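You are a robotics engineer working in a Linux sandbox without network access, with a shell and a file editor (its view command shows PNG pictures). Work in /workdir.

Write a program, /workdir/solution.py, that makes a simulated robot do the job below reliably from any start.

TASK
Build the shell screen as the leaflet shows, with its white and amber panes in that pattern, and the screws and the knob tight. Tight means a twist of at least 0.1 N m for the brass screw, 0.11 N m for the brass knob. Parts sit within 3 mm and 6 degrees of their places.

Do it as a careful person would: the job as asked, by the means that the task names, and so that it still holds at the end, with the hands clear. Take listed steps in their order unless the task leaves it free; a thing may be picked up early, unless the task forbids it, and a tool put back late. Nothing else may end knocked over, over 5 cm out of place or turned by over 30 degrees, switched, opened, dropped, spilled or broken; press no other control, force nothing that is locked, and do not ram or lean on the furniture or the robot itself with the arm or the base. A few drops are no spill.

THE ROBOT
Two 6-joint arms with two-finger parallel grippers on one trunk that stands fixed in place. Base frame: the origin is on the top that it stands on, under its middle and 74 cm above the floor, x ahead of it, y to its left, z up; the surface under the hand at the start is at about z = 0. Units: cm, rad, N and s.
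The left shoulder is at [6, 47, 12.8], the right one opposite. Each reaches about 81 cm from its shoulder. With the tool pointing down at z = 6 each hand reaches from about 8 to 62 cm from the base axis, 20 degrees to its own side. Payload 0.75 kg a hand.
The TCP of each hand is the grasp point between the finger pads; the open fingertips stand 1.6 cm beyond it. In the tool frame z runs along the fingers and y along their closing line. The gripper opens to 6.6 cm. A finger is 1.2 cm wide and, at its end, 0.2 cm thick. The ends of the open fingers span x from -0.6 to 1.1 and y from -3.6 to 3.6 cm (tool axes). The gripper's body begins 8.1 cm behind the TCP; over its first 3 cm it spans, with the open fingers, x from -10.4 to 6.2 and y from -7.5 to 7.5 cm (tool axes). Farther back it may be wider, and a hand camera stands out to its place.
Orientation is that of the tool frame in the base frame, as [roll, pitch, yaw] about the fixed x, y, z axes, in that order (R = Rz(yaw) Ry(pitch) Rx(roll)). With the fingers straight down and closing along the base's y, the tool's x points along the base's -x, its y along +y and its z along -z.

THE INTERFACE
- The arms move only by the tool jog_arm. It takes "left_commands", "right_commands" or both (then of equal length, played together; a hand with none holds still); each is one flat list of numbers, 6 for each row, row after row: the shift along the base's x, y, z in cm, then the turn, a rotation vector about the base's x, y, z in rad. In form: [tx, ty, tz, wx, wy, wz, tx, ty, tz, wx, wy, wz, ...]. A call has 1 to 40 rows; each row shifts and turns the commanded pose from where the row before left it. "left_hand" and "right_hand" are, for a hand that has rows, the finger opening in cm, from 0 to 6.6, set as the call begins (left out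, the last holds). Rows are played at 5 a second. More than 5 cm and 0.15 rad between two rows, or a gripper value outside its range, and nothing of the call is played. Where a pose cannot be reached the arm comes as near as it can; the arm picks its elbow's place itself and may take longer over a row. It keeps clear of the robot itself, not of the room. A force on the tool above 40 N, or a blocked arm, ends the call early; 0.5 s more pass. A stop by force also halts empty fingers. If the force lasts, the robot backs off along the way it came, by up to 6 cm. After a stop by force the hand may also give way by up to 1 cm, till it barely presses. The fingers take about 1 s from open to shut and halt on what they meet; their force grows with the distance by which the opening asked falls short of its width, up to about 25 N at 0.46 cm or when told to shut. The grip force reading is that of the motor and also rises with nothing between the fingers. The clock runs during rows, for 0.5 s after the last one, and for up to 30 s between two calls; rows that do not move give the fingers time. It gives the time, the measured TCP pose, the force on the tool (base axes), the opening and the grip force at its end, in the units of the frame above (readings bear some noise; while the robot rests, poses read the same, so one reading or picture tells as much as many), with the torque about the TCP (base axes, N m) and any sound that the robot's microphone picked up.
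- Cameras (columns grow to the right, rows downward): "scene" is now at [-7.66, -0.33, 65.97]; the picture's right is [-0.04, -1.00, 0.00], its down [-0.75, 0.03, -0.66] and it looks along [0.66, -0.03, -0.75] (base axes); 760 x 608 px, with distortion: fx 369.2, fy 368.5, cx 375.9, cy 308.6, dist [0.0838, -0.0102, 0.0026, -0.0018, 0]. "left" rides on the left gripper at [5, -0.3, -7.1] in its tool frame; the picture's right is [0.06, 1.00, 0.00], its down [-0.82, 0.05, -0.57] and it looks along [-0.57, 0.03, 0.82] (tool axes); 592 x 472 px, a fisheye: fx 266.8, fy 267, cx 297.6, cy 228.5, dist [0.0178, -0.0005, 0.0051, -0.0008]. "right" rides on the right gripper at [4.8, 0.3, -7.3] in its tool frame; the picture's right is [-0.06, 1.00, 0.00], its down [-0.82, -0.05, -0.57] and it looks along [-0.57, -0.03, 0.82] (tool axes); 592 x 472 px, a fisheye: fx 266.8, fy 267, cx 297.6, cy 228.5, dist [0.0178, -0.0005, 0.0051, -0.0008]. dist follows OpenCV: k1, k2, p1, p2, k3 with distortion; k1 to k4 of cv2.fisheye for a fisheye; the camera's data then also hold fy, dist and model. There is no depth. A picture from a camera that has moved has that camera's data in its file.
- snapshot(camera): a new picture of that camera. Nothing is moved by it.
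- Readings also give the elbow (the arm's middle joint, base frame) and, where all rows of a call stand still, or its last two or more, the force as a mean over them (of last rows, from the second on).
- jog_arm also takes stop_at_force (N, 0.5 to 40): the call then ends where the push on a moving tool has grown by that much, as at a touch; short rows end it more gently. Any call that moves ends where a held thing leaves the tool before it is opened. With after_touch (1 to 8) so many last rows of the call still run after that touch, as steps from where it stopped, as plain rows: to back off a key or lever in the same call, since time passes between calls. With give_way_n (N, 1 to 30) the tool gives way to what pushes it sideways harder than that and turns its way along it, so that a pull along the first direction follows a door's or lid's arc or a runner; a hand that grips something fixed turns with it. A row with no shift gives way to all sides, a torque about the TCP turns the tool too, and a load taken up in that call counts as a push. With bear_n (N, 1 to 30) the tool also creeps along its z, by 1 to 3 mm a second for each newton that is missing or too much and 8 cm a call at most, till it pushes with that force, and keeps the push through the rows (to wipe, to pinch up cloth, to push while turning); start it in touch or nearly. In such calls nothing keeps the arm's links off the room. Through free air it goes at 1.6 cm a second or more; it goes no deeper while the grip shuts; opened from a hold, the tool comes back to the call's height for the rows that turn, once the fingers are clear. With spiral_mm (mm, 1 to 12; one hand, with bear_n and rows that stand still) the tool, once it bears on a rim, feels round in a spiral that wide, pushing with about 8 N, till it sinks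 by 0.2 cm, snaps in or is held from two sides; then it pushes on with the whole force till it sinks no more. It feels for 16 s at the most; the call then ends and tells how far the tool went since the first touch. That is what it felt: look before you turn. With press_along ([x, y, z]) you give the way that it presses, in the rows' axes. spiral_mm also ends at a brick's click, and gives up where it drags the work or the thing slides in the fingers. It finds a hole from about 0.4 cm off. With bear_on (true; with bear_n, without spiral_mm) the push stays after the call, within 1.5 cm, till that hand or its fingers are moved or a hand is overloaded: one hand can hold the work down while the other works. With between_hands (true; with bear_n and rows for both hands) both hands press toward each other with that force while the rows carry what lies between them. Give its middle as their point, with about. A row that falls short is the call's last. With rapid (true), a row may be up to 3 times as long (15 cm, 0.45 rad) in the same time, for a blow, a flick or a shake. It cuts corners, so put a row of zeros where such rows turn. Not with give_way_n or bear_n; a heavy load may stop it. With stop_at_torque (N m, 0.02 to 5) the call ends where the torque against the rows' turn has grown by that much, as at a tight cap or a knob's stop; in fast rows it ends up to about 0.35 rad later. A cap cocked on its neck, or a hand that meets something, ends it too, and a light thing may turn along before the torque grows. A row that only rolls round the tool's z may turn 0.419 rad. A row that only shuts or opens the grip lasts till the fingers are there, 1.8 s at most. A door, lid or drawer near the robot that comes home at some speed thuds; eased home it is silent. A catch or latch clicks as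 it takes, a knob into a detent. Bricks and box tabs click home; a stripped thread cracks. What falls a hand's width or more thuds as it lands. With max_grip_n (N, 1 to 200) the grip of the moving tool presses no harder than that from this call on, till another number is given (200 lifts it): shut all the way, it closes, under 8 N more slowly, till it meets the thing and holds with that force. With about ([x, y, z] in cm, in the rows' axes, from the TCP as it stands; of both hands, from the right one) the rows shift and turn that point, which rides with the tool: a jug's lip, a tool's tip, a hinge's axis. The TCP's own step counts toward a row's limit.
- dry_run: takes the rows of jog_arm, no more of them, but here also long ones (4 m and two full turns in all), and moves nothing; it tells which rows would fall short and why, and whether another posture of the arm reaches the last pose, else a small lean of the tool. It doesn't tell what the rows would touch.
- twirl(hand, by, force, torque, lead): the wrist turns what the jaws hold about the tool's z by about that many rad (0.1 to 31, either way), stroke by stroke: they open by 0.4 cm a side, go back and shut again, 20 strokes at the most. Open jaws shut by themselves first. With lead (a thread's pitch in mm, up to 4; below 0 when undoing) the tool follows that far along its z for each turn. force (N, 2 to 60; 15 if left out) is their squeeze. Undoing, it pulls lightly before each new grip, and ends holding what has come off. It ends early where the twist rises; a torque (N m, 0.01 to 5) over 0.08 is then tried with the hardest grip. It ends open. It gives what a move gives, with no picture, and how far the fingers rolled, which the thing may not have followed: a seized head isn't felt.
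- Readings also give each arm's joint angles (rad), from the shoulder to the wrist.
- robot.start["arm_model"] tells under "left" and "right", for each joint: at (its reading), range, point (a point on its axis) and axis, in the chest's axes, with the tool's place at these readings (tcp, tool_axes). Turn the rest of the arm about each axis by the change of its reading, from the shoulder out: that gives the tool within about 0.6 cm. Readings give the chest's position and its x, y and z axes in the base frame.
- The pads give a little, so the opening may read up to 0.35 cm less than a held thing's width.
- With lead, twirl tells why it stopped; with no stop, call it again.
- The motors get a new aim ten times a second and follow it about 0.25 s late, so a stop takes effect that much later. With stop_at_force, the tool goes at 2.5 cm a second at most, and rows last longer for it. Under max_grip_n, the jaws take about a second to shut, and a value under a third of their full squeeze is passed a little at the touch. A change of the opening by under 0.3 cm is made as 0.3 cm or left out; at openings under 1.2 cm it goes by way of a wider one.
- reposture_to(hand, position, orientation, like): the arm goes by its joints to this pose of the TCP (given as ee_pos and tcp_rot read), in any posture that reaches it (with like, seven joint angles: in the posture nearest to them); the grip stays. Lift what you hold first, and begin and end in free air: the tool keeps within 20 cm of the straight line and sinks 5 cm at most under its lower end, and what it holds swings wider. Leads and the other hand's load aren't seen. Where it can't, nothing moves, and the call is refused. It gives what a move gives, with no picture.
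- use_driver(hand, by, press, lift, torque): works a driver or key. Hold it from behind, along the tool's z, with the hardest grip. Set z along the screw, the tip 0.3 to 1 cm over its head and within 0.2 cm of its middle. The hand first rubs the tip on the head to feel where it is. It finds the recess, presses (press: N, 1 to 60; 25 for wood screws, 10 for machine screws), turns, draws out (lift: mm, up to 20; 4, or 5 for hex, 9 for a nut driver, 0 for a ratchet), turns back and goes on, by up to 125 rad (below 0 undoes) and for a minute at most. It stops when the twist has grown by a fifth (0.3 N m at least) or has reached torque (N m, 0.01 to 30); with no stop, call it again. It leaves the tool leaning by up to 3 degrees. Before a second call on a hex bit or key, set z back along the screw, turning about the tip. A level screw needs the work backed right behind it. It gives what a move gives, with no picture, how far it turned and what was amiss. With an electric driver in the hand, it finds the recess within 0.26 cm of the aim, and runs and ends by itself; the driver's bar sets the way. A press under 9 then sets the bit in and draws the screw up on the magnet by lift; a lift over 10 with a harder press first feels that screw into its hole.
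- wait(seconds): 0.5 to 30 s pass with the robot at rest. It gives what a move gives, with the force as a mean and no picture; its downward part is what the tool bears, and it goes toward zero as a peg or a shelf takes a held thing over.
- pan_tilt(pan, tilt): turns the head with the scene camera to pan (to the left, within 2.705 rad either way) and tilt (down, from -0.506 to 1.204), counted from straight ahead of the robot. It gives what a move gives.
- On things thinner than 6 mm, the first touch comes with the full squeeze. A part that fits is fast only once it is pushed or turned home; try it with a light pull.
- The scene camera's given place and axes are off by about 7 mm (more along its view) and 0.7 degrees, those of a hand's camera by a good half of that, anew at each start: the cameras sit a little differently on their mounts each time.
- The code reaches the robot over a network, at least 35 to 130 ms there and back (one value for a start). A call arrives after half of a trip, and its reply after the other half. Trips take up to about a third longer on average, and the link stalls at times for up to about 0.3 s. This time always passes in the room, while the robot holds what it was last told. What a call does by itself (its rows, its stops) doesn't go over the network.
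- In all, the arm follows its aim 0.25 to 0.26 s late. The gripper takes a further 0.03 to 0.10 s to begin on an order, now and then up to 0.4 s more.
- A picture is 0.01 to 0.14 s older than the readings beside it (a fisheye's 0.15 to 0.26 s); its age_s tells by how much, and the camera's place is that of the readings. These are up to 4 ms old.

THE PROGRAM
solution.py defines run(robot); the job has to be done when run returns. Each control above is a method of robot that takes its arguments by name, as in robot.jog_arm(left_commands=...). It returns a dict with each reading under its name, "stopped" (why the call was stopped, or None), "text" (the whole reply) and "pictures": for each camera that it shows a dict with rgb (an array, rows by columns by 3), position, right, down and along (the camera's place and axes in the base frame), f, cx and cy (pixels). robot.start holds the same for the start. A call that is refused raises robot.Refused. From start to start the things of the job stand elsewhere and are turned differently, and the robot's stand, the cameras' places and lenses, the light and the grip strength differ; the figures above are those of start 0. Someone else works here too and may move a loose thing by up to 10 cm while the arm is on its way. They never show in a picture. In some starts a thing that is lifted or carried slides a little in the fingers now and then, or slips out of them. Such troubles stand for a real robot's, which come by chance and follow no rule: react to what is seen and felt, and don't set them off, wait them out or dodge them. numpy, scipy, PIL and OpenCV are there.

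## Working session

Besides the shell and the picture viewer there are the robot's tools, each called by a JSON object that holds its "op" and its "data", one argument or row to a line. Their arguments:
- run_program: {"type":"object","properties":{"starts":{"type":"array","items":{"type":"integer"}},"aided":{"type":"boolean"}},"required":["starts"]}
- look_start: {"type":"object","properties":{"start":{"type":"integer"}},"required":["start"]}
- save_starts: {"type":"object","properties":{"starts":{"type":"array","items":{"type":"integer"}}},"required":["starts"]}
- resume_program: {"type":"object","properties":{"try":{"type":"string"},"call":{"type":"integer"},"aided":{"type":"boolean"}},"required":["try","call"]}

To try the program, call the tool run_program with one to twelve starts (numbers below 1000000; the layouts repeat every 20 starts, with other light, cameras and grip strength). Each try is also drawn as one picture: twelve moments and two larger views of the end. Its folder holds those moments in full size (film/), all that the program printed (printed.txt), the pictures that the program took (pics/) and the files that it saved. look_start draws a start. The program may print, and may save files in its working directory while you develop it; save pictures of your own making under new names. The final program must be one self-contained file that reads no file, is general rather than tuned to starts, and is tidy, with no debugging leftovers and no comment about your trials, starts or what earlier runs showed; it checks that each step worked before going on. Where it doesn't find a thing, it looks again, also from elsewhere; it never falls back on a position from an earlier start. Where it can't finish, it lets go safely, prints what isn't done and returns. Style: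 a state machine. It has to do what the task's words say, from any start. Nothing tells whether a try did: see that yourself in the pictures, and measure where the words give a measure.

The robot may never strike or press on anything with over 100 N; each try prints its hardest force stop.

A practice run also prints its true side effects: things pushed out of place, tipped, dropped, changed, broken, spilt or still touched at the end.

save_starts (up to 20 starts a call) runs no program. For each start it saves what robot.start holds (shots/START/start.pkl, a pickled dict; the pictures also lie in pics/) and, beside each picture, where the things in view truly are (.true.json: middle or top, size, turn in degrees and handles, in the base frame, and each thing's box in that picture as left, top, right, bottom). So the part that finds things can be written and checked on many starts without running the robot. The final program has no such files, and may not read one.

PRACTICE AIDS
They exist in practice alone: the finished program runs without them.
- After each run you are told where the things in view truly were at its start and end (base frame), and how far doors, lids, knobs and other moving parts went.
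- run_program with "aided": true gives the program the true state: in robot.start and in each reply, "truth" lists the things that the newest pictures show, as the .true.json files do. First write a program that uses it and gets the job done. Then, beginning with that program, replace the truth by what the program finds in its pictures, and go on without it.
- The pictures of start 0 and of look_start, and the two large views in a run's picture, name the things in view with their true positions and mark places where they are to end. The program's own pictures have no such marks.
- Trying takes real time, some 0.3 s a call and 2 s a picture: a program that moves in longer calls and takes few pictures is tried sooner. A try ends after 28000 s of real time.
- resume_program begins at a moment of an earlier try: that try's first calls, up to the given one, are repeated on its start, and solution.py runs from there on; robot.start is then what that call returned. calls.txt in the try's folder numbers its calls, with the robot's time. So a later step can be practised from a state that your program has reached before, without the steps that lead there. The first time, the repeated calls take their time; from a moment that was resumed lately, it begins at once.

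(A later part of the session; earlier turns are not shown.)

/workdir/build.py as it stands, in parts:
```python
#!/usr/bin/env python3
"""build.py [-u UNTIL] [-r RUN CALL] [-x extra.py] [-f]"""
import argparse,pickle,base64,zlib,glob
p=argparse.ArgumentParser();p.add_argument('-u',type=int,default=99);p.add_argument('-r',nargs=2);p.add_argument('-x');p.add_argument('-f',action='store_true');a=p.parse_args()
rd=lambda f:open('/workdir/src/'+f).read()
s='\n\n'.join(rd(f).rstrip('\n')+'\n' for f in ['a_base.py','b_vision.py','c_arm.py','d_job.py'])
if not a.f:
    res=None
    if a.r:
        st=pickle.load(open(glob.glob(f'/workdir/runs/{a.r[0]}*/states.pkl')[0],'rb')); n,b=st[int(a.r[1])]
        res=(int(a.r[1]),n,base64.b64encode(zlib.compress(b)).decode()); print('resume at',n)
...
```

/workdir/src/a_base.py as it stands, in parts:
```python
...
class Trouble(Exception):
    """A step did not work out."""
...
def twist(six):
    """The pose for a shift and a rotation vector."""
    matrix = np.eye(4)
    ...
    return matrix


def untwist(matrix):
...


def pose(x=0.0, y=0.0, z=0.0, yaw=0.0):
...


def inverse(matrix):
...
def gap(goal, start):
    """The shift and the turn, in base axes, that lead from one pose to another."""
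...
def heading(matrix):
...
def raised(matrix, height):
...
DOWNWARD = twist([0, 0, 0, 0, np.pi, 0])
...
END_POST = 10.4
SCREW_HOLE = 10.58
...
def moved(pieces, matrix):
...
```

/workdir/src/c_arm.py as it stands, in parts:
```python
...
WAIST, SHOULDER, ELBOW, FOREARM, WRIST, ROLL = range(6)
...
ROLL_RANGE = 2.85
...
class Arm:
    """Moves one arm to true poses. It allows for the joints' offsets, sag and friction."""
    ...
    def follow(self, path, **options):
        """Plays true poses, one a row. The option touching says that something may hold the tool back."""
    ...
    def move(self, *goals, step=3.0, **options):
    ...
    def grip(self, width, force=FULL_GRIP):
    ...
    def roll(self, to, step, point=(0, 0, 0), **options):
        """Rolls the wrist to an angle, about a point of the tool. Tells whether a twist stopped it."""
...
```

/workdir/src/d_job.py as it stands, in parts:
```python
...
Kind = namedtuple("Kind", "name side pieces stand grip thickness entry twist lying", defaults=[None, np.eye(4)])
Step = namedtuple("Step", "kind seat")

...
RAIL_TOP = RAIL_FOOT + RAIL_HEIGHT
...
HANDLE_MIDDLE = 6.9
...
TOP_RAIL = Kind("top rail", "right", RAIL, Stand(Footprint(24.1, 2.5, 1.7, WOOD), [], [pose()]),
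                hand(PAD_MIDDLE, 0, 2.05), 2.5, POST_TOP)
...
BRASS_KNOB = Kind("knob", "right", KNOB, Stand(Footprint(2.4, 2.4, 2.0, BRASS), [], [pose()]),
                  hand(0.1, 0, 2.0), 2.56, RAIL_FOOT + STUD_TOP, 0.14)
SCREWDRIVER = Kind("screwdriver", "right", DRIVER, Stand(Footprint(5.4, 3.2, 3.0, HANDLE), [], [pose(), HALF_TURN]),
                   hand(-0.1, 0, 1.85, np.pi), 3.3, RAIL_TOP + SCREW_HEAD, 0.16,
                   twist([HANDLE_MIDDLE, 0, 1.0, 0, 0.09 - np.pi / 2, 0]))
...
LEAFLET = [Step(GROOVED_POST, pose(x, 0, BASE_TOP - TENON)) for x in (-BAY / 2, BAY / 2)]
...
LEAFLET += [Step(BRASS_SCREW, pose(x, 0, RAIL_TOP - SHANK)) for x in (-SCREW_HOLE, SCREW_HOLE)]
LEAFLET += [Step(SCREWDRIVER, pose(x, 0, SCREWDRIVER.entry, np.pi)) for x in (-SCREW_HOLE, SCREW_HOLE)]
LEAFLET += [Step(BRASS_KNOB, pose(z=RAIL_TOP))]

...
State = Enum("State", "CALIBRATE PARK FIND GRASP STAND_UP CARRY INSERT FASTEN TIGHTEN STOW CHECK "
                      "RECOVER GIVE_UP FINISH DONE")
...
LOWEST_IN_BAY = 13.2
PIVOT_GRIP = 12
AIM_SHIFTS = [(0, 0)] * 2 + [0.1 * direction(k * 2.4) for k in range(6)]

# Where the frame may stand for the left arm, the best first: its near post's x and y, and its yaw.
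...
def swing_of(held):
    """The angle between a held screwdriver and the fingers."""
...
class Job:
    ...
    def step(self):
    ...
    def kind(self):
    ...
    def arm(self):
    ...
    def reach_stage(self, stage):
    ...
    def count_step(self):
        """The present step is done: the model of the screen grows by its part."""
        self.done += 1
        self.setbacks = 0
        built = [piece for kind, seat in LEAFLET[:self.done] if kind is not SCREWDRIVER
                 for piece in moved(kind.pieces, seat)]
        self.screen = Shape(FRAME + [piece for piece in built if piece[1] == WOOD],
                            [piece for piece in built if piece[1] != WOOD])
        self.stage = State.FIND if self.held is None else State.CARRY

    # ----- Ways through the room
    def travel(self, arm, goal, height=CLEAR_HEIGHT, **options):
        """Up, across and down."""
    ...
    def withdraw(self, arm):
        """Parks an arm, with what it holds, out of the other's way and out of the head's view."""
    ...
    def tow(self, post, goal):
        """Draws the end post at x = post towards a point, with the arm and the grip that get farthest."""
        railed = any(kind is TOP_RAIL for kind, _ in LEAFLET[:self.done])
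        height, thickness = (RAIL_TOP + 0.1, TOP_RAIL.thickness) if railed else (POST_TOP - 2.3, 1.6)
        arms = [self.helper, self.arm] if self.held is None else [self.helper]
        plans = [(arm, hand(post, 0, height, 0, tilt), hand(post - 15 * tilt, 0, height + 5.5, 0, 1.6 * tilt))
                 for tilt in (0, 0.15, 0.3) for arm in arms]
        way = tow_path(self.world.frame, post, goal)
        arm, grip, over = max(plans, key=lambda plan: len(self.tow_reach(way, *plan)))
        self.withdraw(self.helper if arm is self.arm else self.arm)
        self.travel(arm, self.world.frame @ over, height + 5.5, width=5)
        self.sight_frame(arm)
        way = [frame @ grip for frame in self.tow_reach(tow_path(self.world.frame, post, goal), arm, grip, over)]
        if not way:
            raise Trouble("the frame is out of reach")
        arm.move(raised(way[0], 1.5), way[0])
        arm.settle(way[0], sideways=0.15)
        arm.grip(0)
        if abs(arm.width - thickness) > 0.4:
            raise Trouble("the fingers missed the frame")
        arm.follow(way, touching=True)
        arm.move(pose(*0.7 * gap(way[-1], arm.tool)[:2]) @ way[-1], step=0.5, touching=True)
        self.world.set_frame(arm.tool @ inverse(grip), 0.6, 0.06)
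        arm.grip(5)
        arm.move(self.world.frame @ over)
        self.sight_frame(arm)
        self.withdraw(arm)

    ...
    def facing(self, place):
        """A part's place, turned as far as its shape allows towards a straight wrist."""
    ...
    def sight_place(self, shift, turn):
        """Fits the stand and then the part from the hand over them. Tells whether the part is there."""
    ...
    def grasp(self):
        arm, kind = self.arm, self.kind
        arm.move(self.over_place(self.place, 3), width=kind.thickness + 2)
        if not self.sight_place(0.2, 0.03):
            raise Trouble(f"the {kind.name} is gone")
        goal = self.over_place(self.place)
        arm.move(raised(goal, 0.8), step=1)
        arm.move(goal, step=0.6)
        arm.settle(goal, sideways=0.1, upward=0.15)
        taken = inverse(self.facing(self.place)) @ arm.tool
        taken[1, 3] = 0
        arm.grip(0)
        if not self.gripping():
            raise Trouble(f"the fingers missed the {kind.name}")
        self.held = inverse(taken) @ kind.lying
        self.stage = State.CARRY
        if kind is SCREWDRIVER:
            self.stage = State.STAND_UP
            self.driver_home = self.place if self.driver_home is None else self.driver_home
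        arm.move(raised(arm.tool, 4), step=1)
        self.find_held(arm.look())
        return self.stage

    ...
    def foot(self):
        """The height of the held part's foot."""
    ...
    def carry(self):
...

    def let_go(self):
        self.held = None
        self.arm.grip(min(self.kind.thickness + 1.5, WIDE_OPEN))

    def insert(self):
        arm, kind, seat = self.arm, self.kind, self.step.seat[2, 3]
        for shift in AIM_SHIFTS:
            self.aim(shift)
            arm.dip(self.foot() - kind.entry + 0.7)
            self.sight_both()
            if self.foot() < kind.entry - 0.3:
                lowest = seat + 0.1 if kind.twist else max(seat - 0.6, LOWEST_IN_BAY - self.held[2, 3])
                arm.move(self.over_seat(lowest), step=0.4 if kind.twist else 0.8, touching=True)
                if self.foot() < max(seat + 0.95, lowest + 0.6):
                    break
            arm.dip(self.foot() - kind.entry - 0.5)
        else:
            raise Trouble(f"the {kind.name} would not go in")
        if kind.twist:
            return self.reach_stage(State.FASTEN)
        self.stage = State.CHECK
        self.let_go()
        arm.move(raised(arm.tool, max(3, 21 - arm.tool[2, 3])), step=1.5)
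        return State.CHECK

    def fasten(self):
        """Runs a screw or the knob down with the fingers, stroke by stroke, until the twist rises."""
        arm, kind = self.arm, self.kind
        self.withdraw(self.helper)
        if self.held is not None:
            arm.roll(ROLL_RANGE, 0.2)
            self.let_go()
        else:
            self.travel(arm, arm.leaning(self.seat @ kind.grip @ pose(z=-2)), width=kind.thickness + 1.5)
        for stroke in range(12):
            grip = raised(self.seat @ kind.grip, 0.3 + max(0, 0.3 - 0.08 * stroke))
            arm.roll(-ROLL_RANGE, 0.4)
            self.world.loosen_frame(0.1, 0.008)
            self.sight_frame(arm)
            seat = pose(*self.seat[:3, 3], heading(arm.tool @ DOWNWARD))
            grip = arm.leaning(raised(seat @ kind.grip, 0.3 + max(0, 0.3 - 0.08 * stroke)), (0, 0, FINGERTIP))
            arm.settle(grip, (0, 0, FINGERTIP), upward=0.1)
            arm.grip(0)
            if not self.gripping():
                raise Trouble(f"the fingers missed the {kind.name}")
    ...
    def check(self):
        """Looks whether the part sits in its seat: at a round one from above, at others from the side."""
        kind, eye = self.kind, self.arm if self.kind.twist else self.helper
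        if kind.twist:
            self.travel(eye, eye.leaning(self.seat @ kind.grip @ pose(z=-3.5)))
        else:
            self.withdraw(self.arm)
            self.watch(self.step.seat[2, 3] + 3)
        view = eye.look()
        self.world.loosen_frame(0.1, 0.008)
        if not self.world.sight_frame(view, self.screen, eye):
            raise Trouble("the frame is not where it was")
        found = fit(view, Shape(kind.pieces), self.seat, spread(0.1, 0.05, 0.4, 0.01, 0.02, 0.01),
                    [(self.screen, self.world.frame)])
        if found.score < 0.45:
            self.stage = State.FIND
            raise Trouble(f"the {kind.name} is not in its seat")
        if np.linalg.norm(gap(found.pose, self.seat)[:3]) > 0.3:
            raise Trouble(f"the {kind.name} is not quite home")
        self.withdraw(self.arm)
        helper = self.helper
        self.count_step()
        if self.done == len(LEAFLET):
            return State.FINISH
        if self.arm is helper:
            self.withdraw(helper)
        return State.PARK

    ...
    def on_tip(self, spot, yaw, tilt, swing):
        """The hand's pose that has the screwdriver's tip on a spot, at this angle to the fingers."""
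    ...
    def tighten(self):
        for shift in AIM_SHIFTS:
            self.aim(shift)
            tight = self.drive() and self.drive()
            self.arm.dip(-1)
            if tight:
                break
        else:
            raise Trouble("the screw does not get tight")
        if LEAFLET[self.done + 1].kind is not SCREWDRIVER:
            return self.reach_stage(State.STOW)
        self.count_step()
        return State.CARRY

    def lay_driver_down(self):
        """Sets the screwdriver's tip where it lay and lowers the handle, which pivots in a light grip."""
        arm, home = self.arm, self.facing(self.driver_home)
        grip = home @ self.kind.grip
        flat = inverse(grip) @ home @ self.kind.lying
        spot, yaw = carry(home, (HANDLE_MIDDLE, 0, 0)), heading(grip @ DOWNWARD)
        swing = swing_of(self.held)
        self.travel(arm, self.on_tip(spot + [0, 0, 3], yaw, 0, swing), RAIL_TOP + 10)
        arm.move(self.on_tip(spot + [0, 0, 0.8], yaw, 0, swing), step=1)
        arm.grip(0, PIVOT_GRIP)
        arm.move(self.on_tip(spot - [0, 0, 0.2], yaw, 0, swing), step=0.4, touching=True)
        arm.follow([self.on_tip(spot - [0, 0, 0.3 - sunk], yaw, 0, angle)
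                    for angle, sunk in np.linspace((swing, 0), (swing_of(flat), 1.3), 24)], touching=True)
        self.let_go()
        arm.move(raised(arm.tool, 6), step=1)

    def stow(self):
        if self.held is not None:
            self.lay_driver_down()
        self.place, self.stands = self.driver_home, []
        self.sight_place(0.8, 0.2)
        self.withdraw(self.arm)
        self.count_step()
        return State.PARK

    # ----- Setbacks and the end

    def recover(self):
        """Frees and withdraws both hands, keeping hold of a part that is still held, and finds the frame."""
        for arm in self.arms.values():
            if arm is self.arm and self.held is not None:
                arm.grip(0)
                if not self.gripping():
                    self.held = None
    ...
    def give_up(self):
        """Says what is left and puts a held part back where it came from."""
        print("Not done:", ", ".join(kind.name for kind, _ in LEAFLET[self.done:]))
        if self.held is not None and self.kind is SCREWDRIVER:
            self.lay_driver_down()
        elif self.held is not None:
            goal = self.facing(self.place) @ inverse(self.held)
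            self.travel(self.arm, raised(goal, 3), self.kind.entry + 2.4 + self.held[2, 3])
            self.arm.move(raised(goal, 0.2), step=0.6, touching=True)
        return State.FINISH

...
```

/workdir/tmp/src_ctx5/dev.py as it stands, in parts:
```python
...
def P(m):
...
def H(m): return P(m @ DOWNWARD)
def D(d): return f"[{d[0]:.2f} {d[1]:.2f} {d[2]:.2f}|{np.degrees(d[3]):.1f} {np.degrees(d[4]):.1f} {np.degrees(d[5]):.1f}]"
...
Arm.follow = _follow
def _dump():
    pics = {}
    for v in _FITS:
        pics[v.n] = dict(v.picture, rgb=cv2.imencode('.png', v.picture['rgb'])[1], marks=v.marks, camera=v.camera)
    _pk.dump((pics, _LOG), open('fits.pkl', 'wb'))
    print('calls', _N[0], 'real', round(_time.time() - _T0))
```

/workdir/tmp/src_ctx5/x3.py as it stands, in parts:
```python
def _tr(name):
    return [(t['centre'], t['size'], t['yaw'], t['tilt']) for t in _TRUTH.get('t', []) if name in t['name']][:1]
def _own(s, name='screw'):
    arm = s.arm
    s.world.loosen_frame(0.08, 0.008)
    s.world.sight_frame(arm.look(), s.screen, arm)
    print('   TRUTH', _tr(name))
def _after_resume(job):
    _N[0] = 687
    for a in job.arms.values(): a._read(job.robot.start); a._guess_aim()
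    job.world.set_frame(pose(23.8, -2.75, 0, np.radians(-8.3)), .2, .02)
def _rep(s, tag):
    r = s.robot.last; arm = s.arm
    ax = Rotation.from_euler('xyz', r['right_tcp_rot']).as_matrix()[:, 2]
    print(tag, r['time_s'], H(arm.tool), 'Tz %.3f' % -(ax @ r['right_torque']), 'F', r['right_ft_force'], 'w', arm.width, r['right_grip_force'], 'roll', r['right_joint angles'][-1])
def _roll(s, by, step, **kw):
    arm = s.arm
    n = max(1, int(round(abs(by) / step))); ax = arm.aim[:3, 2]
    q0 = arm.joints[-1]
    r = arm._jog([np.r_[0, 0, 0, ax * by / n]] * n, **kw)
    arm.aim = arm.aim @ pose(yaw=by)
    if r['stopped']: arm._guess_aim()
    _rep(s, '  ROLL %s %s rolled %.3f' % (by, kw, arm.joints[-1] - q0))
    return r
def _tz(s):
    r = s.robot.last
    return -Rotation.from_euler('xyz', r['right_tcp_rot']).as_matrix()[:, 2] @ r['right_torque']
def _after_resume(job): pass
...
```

```bash
cd /workdir && python3 - <<'E'
p='/workdir/src/d_job.py'; s=open(p).read()
def rep(a,b):
    global s
    assert s.count(a)==1,(s.count(a),a)
    s=s.replace(a,b)
rep('''Step = namedtuple("Step", "kind seat")''','''Step = namedtuple("Step", "kind seat deed", defaults=["fit the"])''')
rep('''LEAFLET += [Step(SCREWDRIVER, pose(x, 0, SCREWDRIVER.entry, np.pi)) for x in (-SCREW_HOLE, SCREW_HOLE)]
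LEAFLET += [Step(BRASS_KNOB, pose(z=RAIL_TOP))]''','''LEAFLET += [Step(SCREWDRIVER, pose(x, 0, SCREWDRIVER.entry, np.pi), "tighten a screw with the")
            for x in (-SCREW_HOLE, SCREW_HOLE)]
LEAFLET += [Step(SCREWDRIVER, None, "put back the"), Step(BRASS_KNOB, pose(z=RAIL_TOP))]''')
rep('''        built = [piece for kind, seat in LEAFLET[:self.done] if kind is not SCREWDRIVER
                 for piece in moved(kind.pieces, seat)]''','''        built = [piece for step in LEAFLET[:self.done] if step.kind is not SCREWDRIVER
                 for piece in moved(step.kind.pieces, step.seat)]''')
rep('''        self.stage = State.FIND if self.held is None else State.CARRY
''','''        self.stage = State.FIND
''')
rep('''any(kind is TOP_RAIL for kind, _ in LEAFLET[:self.done])''','''any(step.kind is TOP_RAIL for step in LEAFLET[:self.done])''')
rep('''        taken = inverse(self.facing(self.place)) @ arm.tool
        taken[1, 3] = 0
''','''        miss = untwist(inverse(self.facing(self.place) @ kind.grip) @ arm.tool)
''')
rep('''        self.held = inverse(taken) @ kind.lying
        self.stage = State.CARRY
        if kind is SCREWDRIVER:
            self.stage = State.STAND_UP
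''','''        self.held = inverse(kind.grip @ twist(miss * [1, 0, 1, 0, 1, 0])) @ kind.lying
        self.stage = State.CARRY
        if kind is SCREWDRIVER:
            self.stage = State.STOW if self.step.seat is None else State.STAND_UP
''')
rep('''            grip = raised(self.seat @ kind.grip, 0.3 + max(0, 0.3 - 0.08 * stroke))
            arm.roll(-ROLL''','''            arm.roll(-ROLL''')
rep('''            raise Trouble(f"the {kind.name} is not quite home")''','''            self.stage = State.FASTEN if kind.twist else State.CHECK
            raise Trouble(f"the {kind.name} is not quite home")''')
rep('''        if LEAFLET[self.done + 1].kind is not SCREWDRIVER:
            return self.reach_stage(State.STOW)
        self.count_step()
        return State.CARRY
''','''        self.count_step()
        return self.reach_stage(State.STOW if self.step.seat is None else State.CARRY)
''')
a=s.index('        arm, home = self.arm, self.facing(self.driver_home)'); b=s.index('    # ----- Setbacks')
s=s[:a]+'''        arm, home = self.arm, self.facing(self.driver_home)
        spot, yaw = carry(home, (HANDLE_MIDDLE, 0, 0)), heading(home) + np.pi
        swing = min(swing_of(self.held), LAID_DOWN)
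        self.travel(arm, self.on_tip(spot + [0, 0, 3], yaw, 0, swing), RAIL_TOP + 9.5)
        arm.move(self.on_tip(spot + [0, 0, 0.8], yaw, 0, swing), step=1)
        arm.grip(0, PIVOT_GRIP)
        arm.move(self.on_tip(spot - [0, 0, 0.2], yaw, 0, swing), step=0.4, touching=True)
        arm.follow([self.on_tip(spot - [0, 0, 0.2], yaw, 0, angle) for angle in np.linspace(swing, LAID_DOWN, 24)],
                   touching=True)
        self.let_go()
        arm.move(raised(arm.tool, 6), step=1)

    def stow(self):
        self.lay_driver_down()
        self.place, self.stands = self.driver_home, []
        seen, off = self.sight_place(0.8, 0.2), gap(self.place, self.driver_home)
        if self.setbacks == 0 and not (seen and np.hypot(*off[:2]) < 3.5 and abs(off[5]) < 0.4):
            raise Trouble("the screwdriver is not in its place")
        self.withdraw(self.arm)
        self.count_step()
        return State.PARK

'''+s[b:]
rep('''PIVOT_GRIP = 12
''','''PIVOT_GRIP = 12
LAID_DOWN = 1.33
''')
rep('''        print("Not done:", ", ".join(kind.name for kind, _ in LEAFLET[self.done:]))''','''        print("Not done:", ", ".join(f"{step.deed} {step.kind.name}" for step in LEAFLET[self.done:]))''')
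rep('''    def let_go(self):
        self.held = None
''','''    def let_go(self, stage):
        """Opens the fingers. Without the part in them, the step goes on from this stage."""
        self.held, self.stage = None, stage
''')
rep('''        self.stage = State.CHECK
        self.let_go()
        arm.move(raised(arm.tool, max''','''        self.let_go(State.CHECK)
        arm.move(raised(arm.tool, max''')
rep('''            arm.roll(ROLL_RANGE, 0.2)
            self.let_go()''','''            arm.roll(ROLL_RANGE, 0.2)
            self.let_go(State.FASTEN)''')
rep('''            self.let_go()
            if tight:
                break
        else:
            if kind is BRASS_KNOB:
                raise Trouble("the knob does not get tight")
        self.stage = State.CHECK
''','''            self.let_go(State.CHECK if tight else State.FASTEN)
            if tight:
                break
        else:
            if kind is BRASS_KNOB:
                raise Trouble("the knob does not get tight")
''')
rep('''        self.let_go()
        arm.move(raised(arm.tool, 6), step=1)''','''        self.let_go(State.FIND)
        arm.move(raised(arm.tool, 6), step=1)''')
open(p,'w').write(s)

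p='/workdir/src/dev.py'; s=open(p).read()
s=s.replace("def _dump():",'''def _tr(name):
    return [(t['centre'], t['yaw'], t['tilt']) for t in _TRUTH.get('t', []) if name in t['name']]
def _tz(arm):
    r = arm.robot.last
    return -Rotation.from_euler('xyz', r[arm.side + '_tcp_rot']).as_matrix()[:, 2] @ r[arm.side + '_torque']
def _after(cls, name, show):
    f = getattr(cls, name)
    def g(s, *a, **kw):
        n = _N[0]; r = f(s, *a, **kw); print(f'   #{_N[0]} {name}', show(s, a, kw, r, _N[0] - n)); return r
    setattr(cls, name, g)
def _foot(j):
    m = inverse(j.seat) @ j.arm.tool @ j.held
    return f"foot {m[0,3]:.2f} {m[1,3]:.2f} {j.foot() - j.kind.entry:.2f} rot {np.degrees(untwist(m)[3:])} held {j.held[:3, 3]} {_tr(j.kind.name.replace('screwdriver', 'screw')) if j.kind.twist else ''}"
_after(Job, 'sight_both', lambda j, a, kw, r, n: _foot(j))
_after(Job, 'aim', lambda j, a, kw, r, n: f'{np.array(a[0])} calls {n} ' + _foot(j))
_after(Job, 'find_held', lambda j, a, kw, r, n: f'held {P(DOWNWARD @ j.held)} ' + (str(_tr('driver')) if j.kind is SCREWDRIVER else ''))
_after(Job, 'choose_berths', lambda j, a, kw, r, n: {k: P(v) for k, v in j.berths.items()})
_after(Job, 'drive', lambda j, a, kw, r, n: f'{r} ' + _foot(j))
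_after(Arm, 'dip', lambda s, a, kw, r, n: f"{a[0]:.2f} {H(s.tool)} F {s.robot.last[s.side + '_ft_force']}")
_after(Arm, 'grip', lambda s, a, kw, r, n: f"{a} w {s.width} force {s.robot.last[s.side + '_grip_force']}")
_after(Arm, 'roll', lambda s, a, kw, r, n: f"{a[:2]} {kw} -> {r} at {s.joints[ROLL]:.2f} Tz {_tz(s):.3f} {H(s.tool)} w {s.width} {_tr('screw') + _tr('knob') if a[0] < 0 else ''}")
_ff0 = Arm.fit_fingers
def _ff(s, c):
    try: return _ff0(s, c)
    finally: print('   fingers', s.side, 'score %.2f' % _FITS[-1].marks[-1][2], D(untwist(inverse(s.given_mount) @ s.mount)))
Arm.fit_fingers = _ff
def _dump():''')
open(p,'w').write(s)
E
ls runs/029_start0/pics | head -5; cat > src/x6.py <<'E'
def _after_resume(job):
    for a in job.arms.values(): a.learning = .4
    job.berths = {k: pose(13.5, 0, 0, .2 * a.sign) @ pose(END_POST) for k, a in job.arms.items()}
    job.stage = State.CHECK; job.setbacks = 0; job.place = None; job.stands = []; job.held = None; job.driver_home = None
E
./build.py -r 020 573 -x x6.py && python3 -c "import solution"
```

```text
803_left.json
803_left.png
809_left.json
809_left.png
811_left.json
resume at check
```

{"op": "resume_program", "data": {
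  "try": "020_start0",
  "call": 573,
  "aided": true
}}

```text
start 0: the program ran to its end; ended at 1718 s after 262 calls; force stops 0; side effects: none; picture: runs/030_start0/film.png
truly, at the start (base frame, cm): screen frame middle [34.3, 2.7, 8.4], turned -4.0 degrees; white pane middle [24.2, 33.4, 3.4], turned -100.0 degrees; amber pane middle [36.1, 31.3, 3.4], turned -100.0 degrees; white pane middle [28.2, 32.7, 3.4], turned -100.0 degrees; amber pane middle [40.0, 30.6, 3.4], turned -100.0 degrees; white pane middle [32.1, 32.0, 3.4], turned -100.0 degrees; amber pane middle [43.9, 29.9, 3.4], turned -100.0 degrees; grooved post middle [26.2, 21.9, 8.3], turned -100.0 degrees; grooved post middle [38.0, 19.8, 8.3], turned -100.0 degrees; cross bar middle [35.1, -28.7, 1.2], turned -94.0 degrees; cross bar middle [30.3, -28.1, 1.2], turned -103.0 degrees; cross bar middle [25.6, -27.4, 1.2], turned -96.0 degrees; top rail middle [34.0, -21.7, 1.9], turned -8.0 degrees; brass screw middle [41.7, -35.8, 1.4], turned -98.0 degrees; brass screw middle [41.3, -39.3, 1.4], turned -98.0 degrees; brass knob middle [42.0, -29.6, 1.8], turned -98.0 degrees
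truly, at the end (base frame, cm): screen frame middle [24.2, -3.1, 8.4], turned -12.0 degrees; white pane middle [17.7, -1.7, 6.0], turned -12.0 degrees; amber pane middle [24.2, -3.1, 6.0], turned -12.0 degrees; white pane middle [30.8, -4.4, 6.0], turned -12.0 degrees; amber pane middle [17.7, -1.7, 13.6], turned -12.0 degrees; white pane middle [24.2, -3.0, 13.6], turned -13.0 degrees; amber pane middle [30.8, -4.5, 13.6], turned -12.0 degrees; grooved post middle [20.9, -2.4, 8.9], turned -12.0 degrees; grooved post middle [27.5, -3.8, 8.9], turned -12.0 degrees; cross bar middle [30.8, -4.5, 9.8], turned 168.0 degrees; cross bar middle [17.7, -1.7, 9.8], turned 168.0 degrees; cross bar middle [24.2, -3.1, 9.8], turned 168.0 degrees; top rail middle [24.2, -3.1, 17.6], turned -12.0 degrees; brass screw middle [13.9, -0.9, 17.2], turned 56.0 degrees; brass screw middle [34.5, -5.3, 17.2], turned 57.0 degrees; brass knob middle [41.7, -29.9, 1.8], turned -96.0 degrees
AND_UP: the screwdriver is not as it was in the fingers
== #814 t=1647 RECOVER step 14 screwdriver frame (24.32,-2.92,-0.00|-0.0,-0.0,-12.0)
   #815 grip (6.6,) w 6.57 force 0.1
   #816 grip (0,) w 3.23 force 24.7
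   #818 right -> (15.00,-20.00,27.00|-0.0,-0.0,0.0) err [-0.22 -0.06 -0.22|0.8 -0.4 0.4] F [0.0, -2.7, -5.1] w 3.23 
== #819 t=1661 PARK step 14 screwdriver frame (24.32,-2.92,-0.00|-0.0,-0.0,-12.0)
== #819 t=1661 STAND_UP step 14 screwdriver frame (24.32,-2.92,-0.00|-0.0,-0.0,-12.0)
   #820 right -> (26.35,-35.45,13.00|0.0,-0.0,124.1) err [0.03 0.04 -0.03|0.2 -0.7 -0.0] F [1.5, 2.5, -0.9] w 3.23 
   #821 right -> (26.19,-35.46,8.43|0.0,-0.0,124.1) err [0.07 -0.08 -0.08|0.0 -0.3 -0.2] F [-1.2, 0.2, 0.2] w 3.23 
   #822 grip (0, 12) w 3.23 force 12.5
   #823 right -> (26.19,-35.46,7.13|0.0,-0.0,124.1) err [0.12 0.08 0.01|0.2 -0.2 -0.2] F [-0.1, 0.6, -1.1] w 3.23 T
   #824 right -> (26.34,-35.36,6.98|0.0,-0.0,124.1) err [-0.03 0.01 -0.18|-0.1 0.3 0.1] F [-1.0, -1.8, -1.7] w 3.23 T
   #825 fit DRIVER score 0.10 at (26.62,-35.63,-0.32|0.2,-0.2,-55.0) moved [0.14 0.01 -0.01|0.1 -0.3 -0.0] sd [0.08 0.07 0.05|0.6 0.6 0.6]
   #825 fit DRIVER score 0.20 at (26.51,-35.19,-0.32|2.4,12.0,-55.3) moved [-0.28 0.17 -0.00|2.3 12.0 -0.6] sd [0.20 0.27 0.09|1.8 1.3 1.6]
STAND_UP: the screwdriver is not as it was in the fingers
== #825 t=1679 GIVE_UP step 14 screwdriver frame (24.32,-2.92,-0.00|-0.0,-0.0,-12.0)
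Not done: tighten a screw with the screwdriver, tighten a screw with the screwdriver, put back the screwdriver, fit the knob
   #826 right -> (33.06,-36.63,10.43|0.0,-0.0,171.1) err [-0.11 -0.17 -0.03|-0.4 -0.2 -0.1] F [-0.8, 0.5, -2.6] w 3.23 
   #827 right -> (33.06,-36.63,8.23|0.0,-0.0,171.1) err [0.12 -0.02 -0.12|-0.4 -0.3 -0.1] F [2.4, 0.7, -2.1] w 3.23 
   #828 grip (0, 12) w 3.23 force 12.4
   #829 right -> (33.06,-36.63,7.23|0.0,-0.0,171.1) err [0.05 0.04 0.11|-0.2 -0.2 0.0] F [1.4, 1.1, 0.4] w 3.23 T
   #830 right -> (26.44,-35.60,1.97|0.0,-0.0,171.1) err [0.33 0.03 0.12|-0.2 -0.5 0.1] F [2.8, -0.9, 8.3] w 3.23 T
   #831 grip (4.8,) w 4.83 force 0.1
   #832 right -> (26.76,-35.52,8.11|-0.2,0.4,171.1) err [-0.01 0.08 0.03|-0.2 0.0 0.2] F [1.4, -0.7, -0.3] w 4.83 
== #832 t=1705 FINISH step 14 screwdriver frame (24.32,-2.92,-0.00|-0.0,-0.0,-12.0)
   #833 grip (6.6,) w 6.57 force 0.1
   #834 grip (6.33,) w 6.32 force 0.1
   #835 right -> (22.00,-31.00,26.00|0.0,-0.0,34.4) err [-0.12 -0.10 0.00|0.6 -0.1 0.2] F [1.8, 0.2, 1.0] w 6.32 
calls 835 real 921
```

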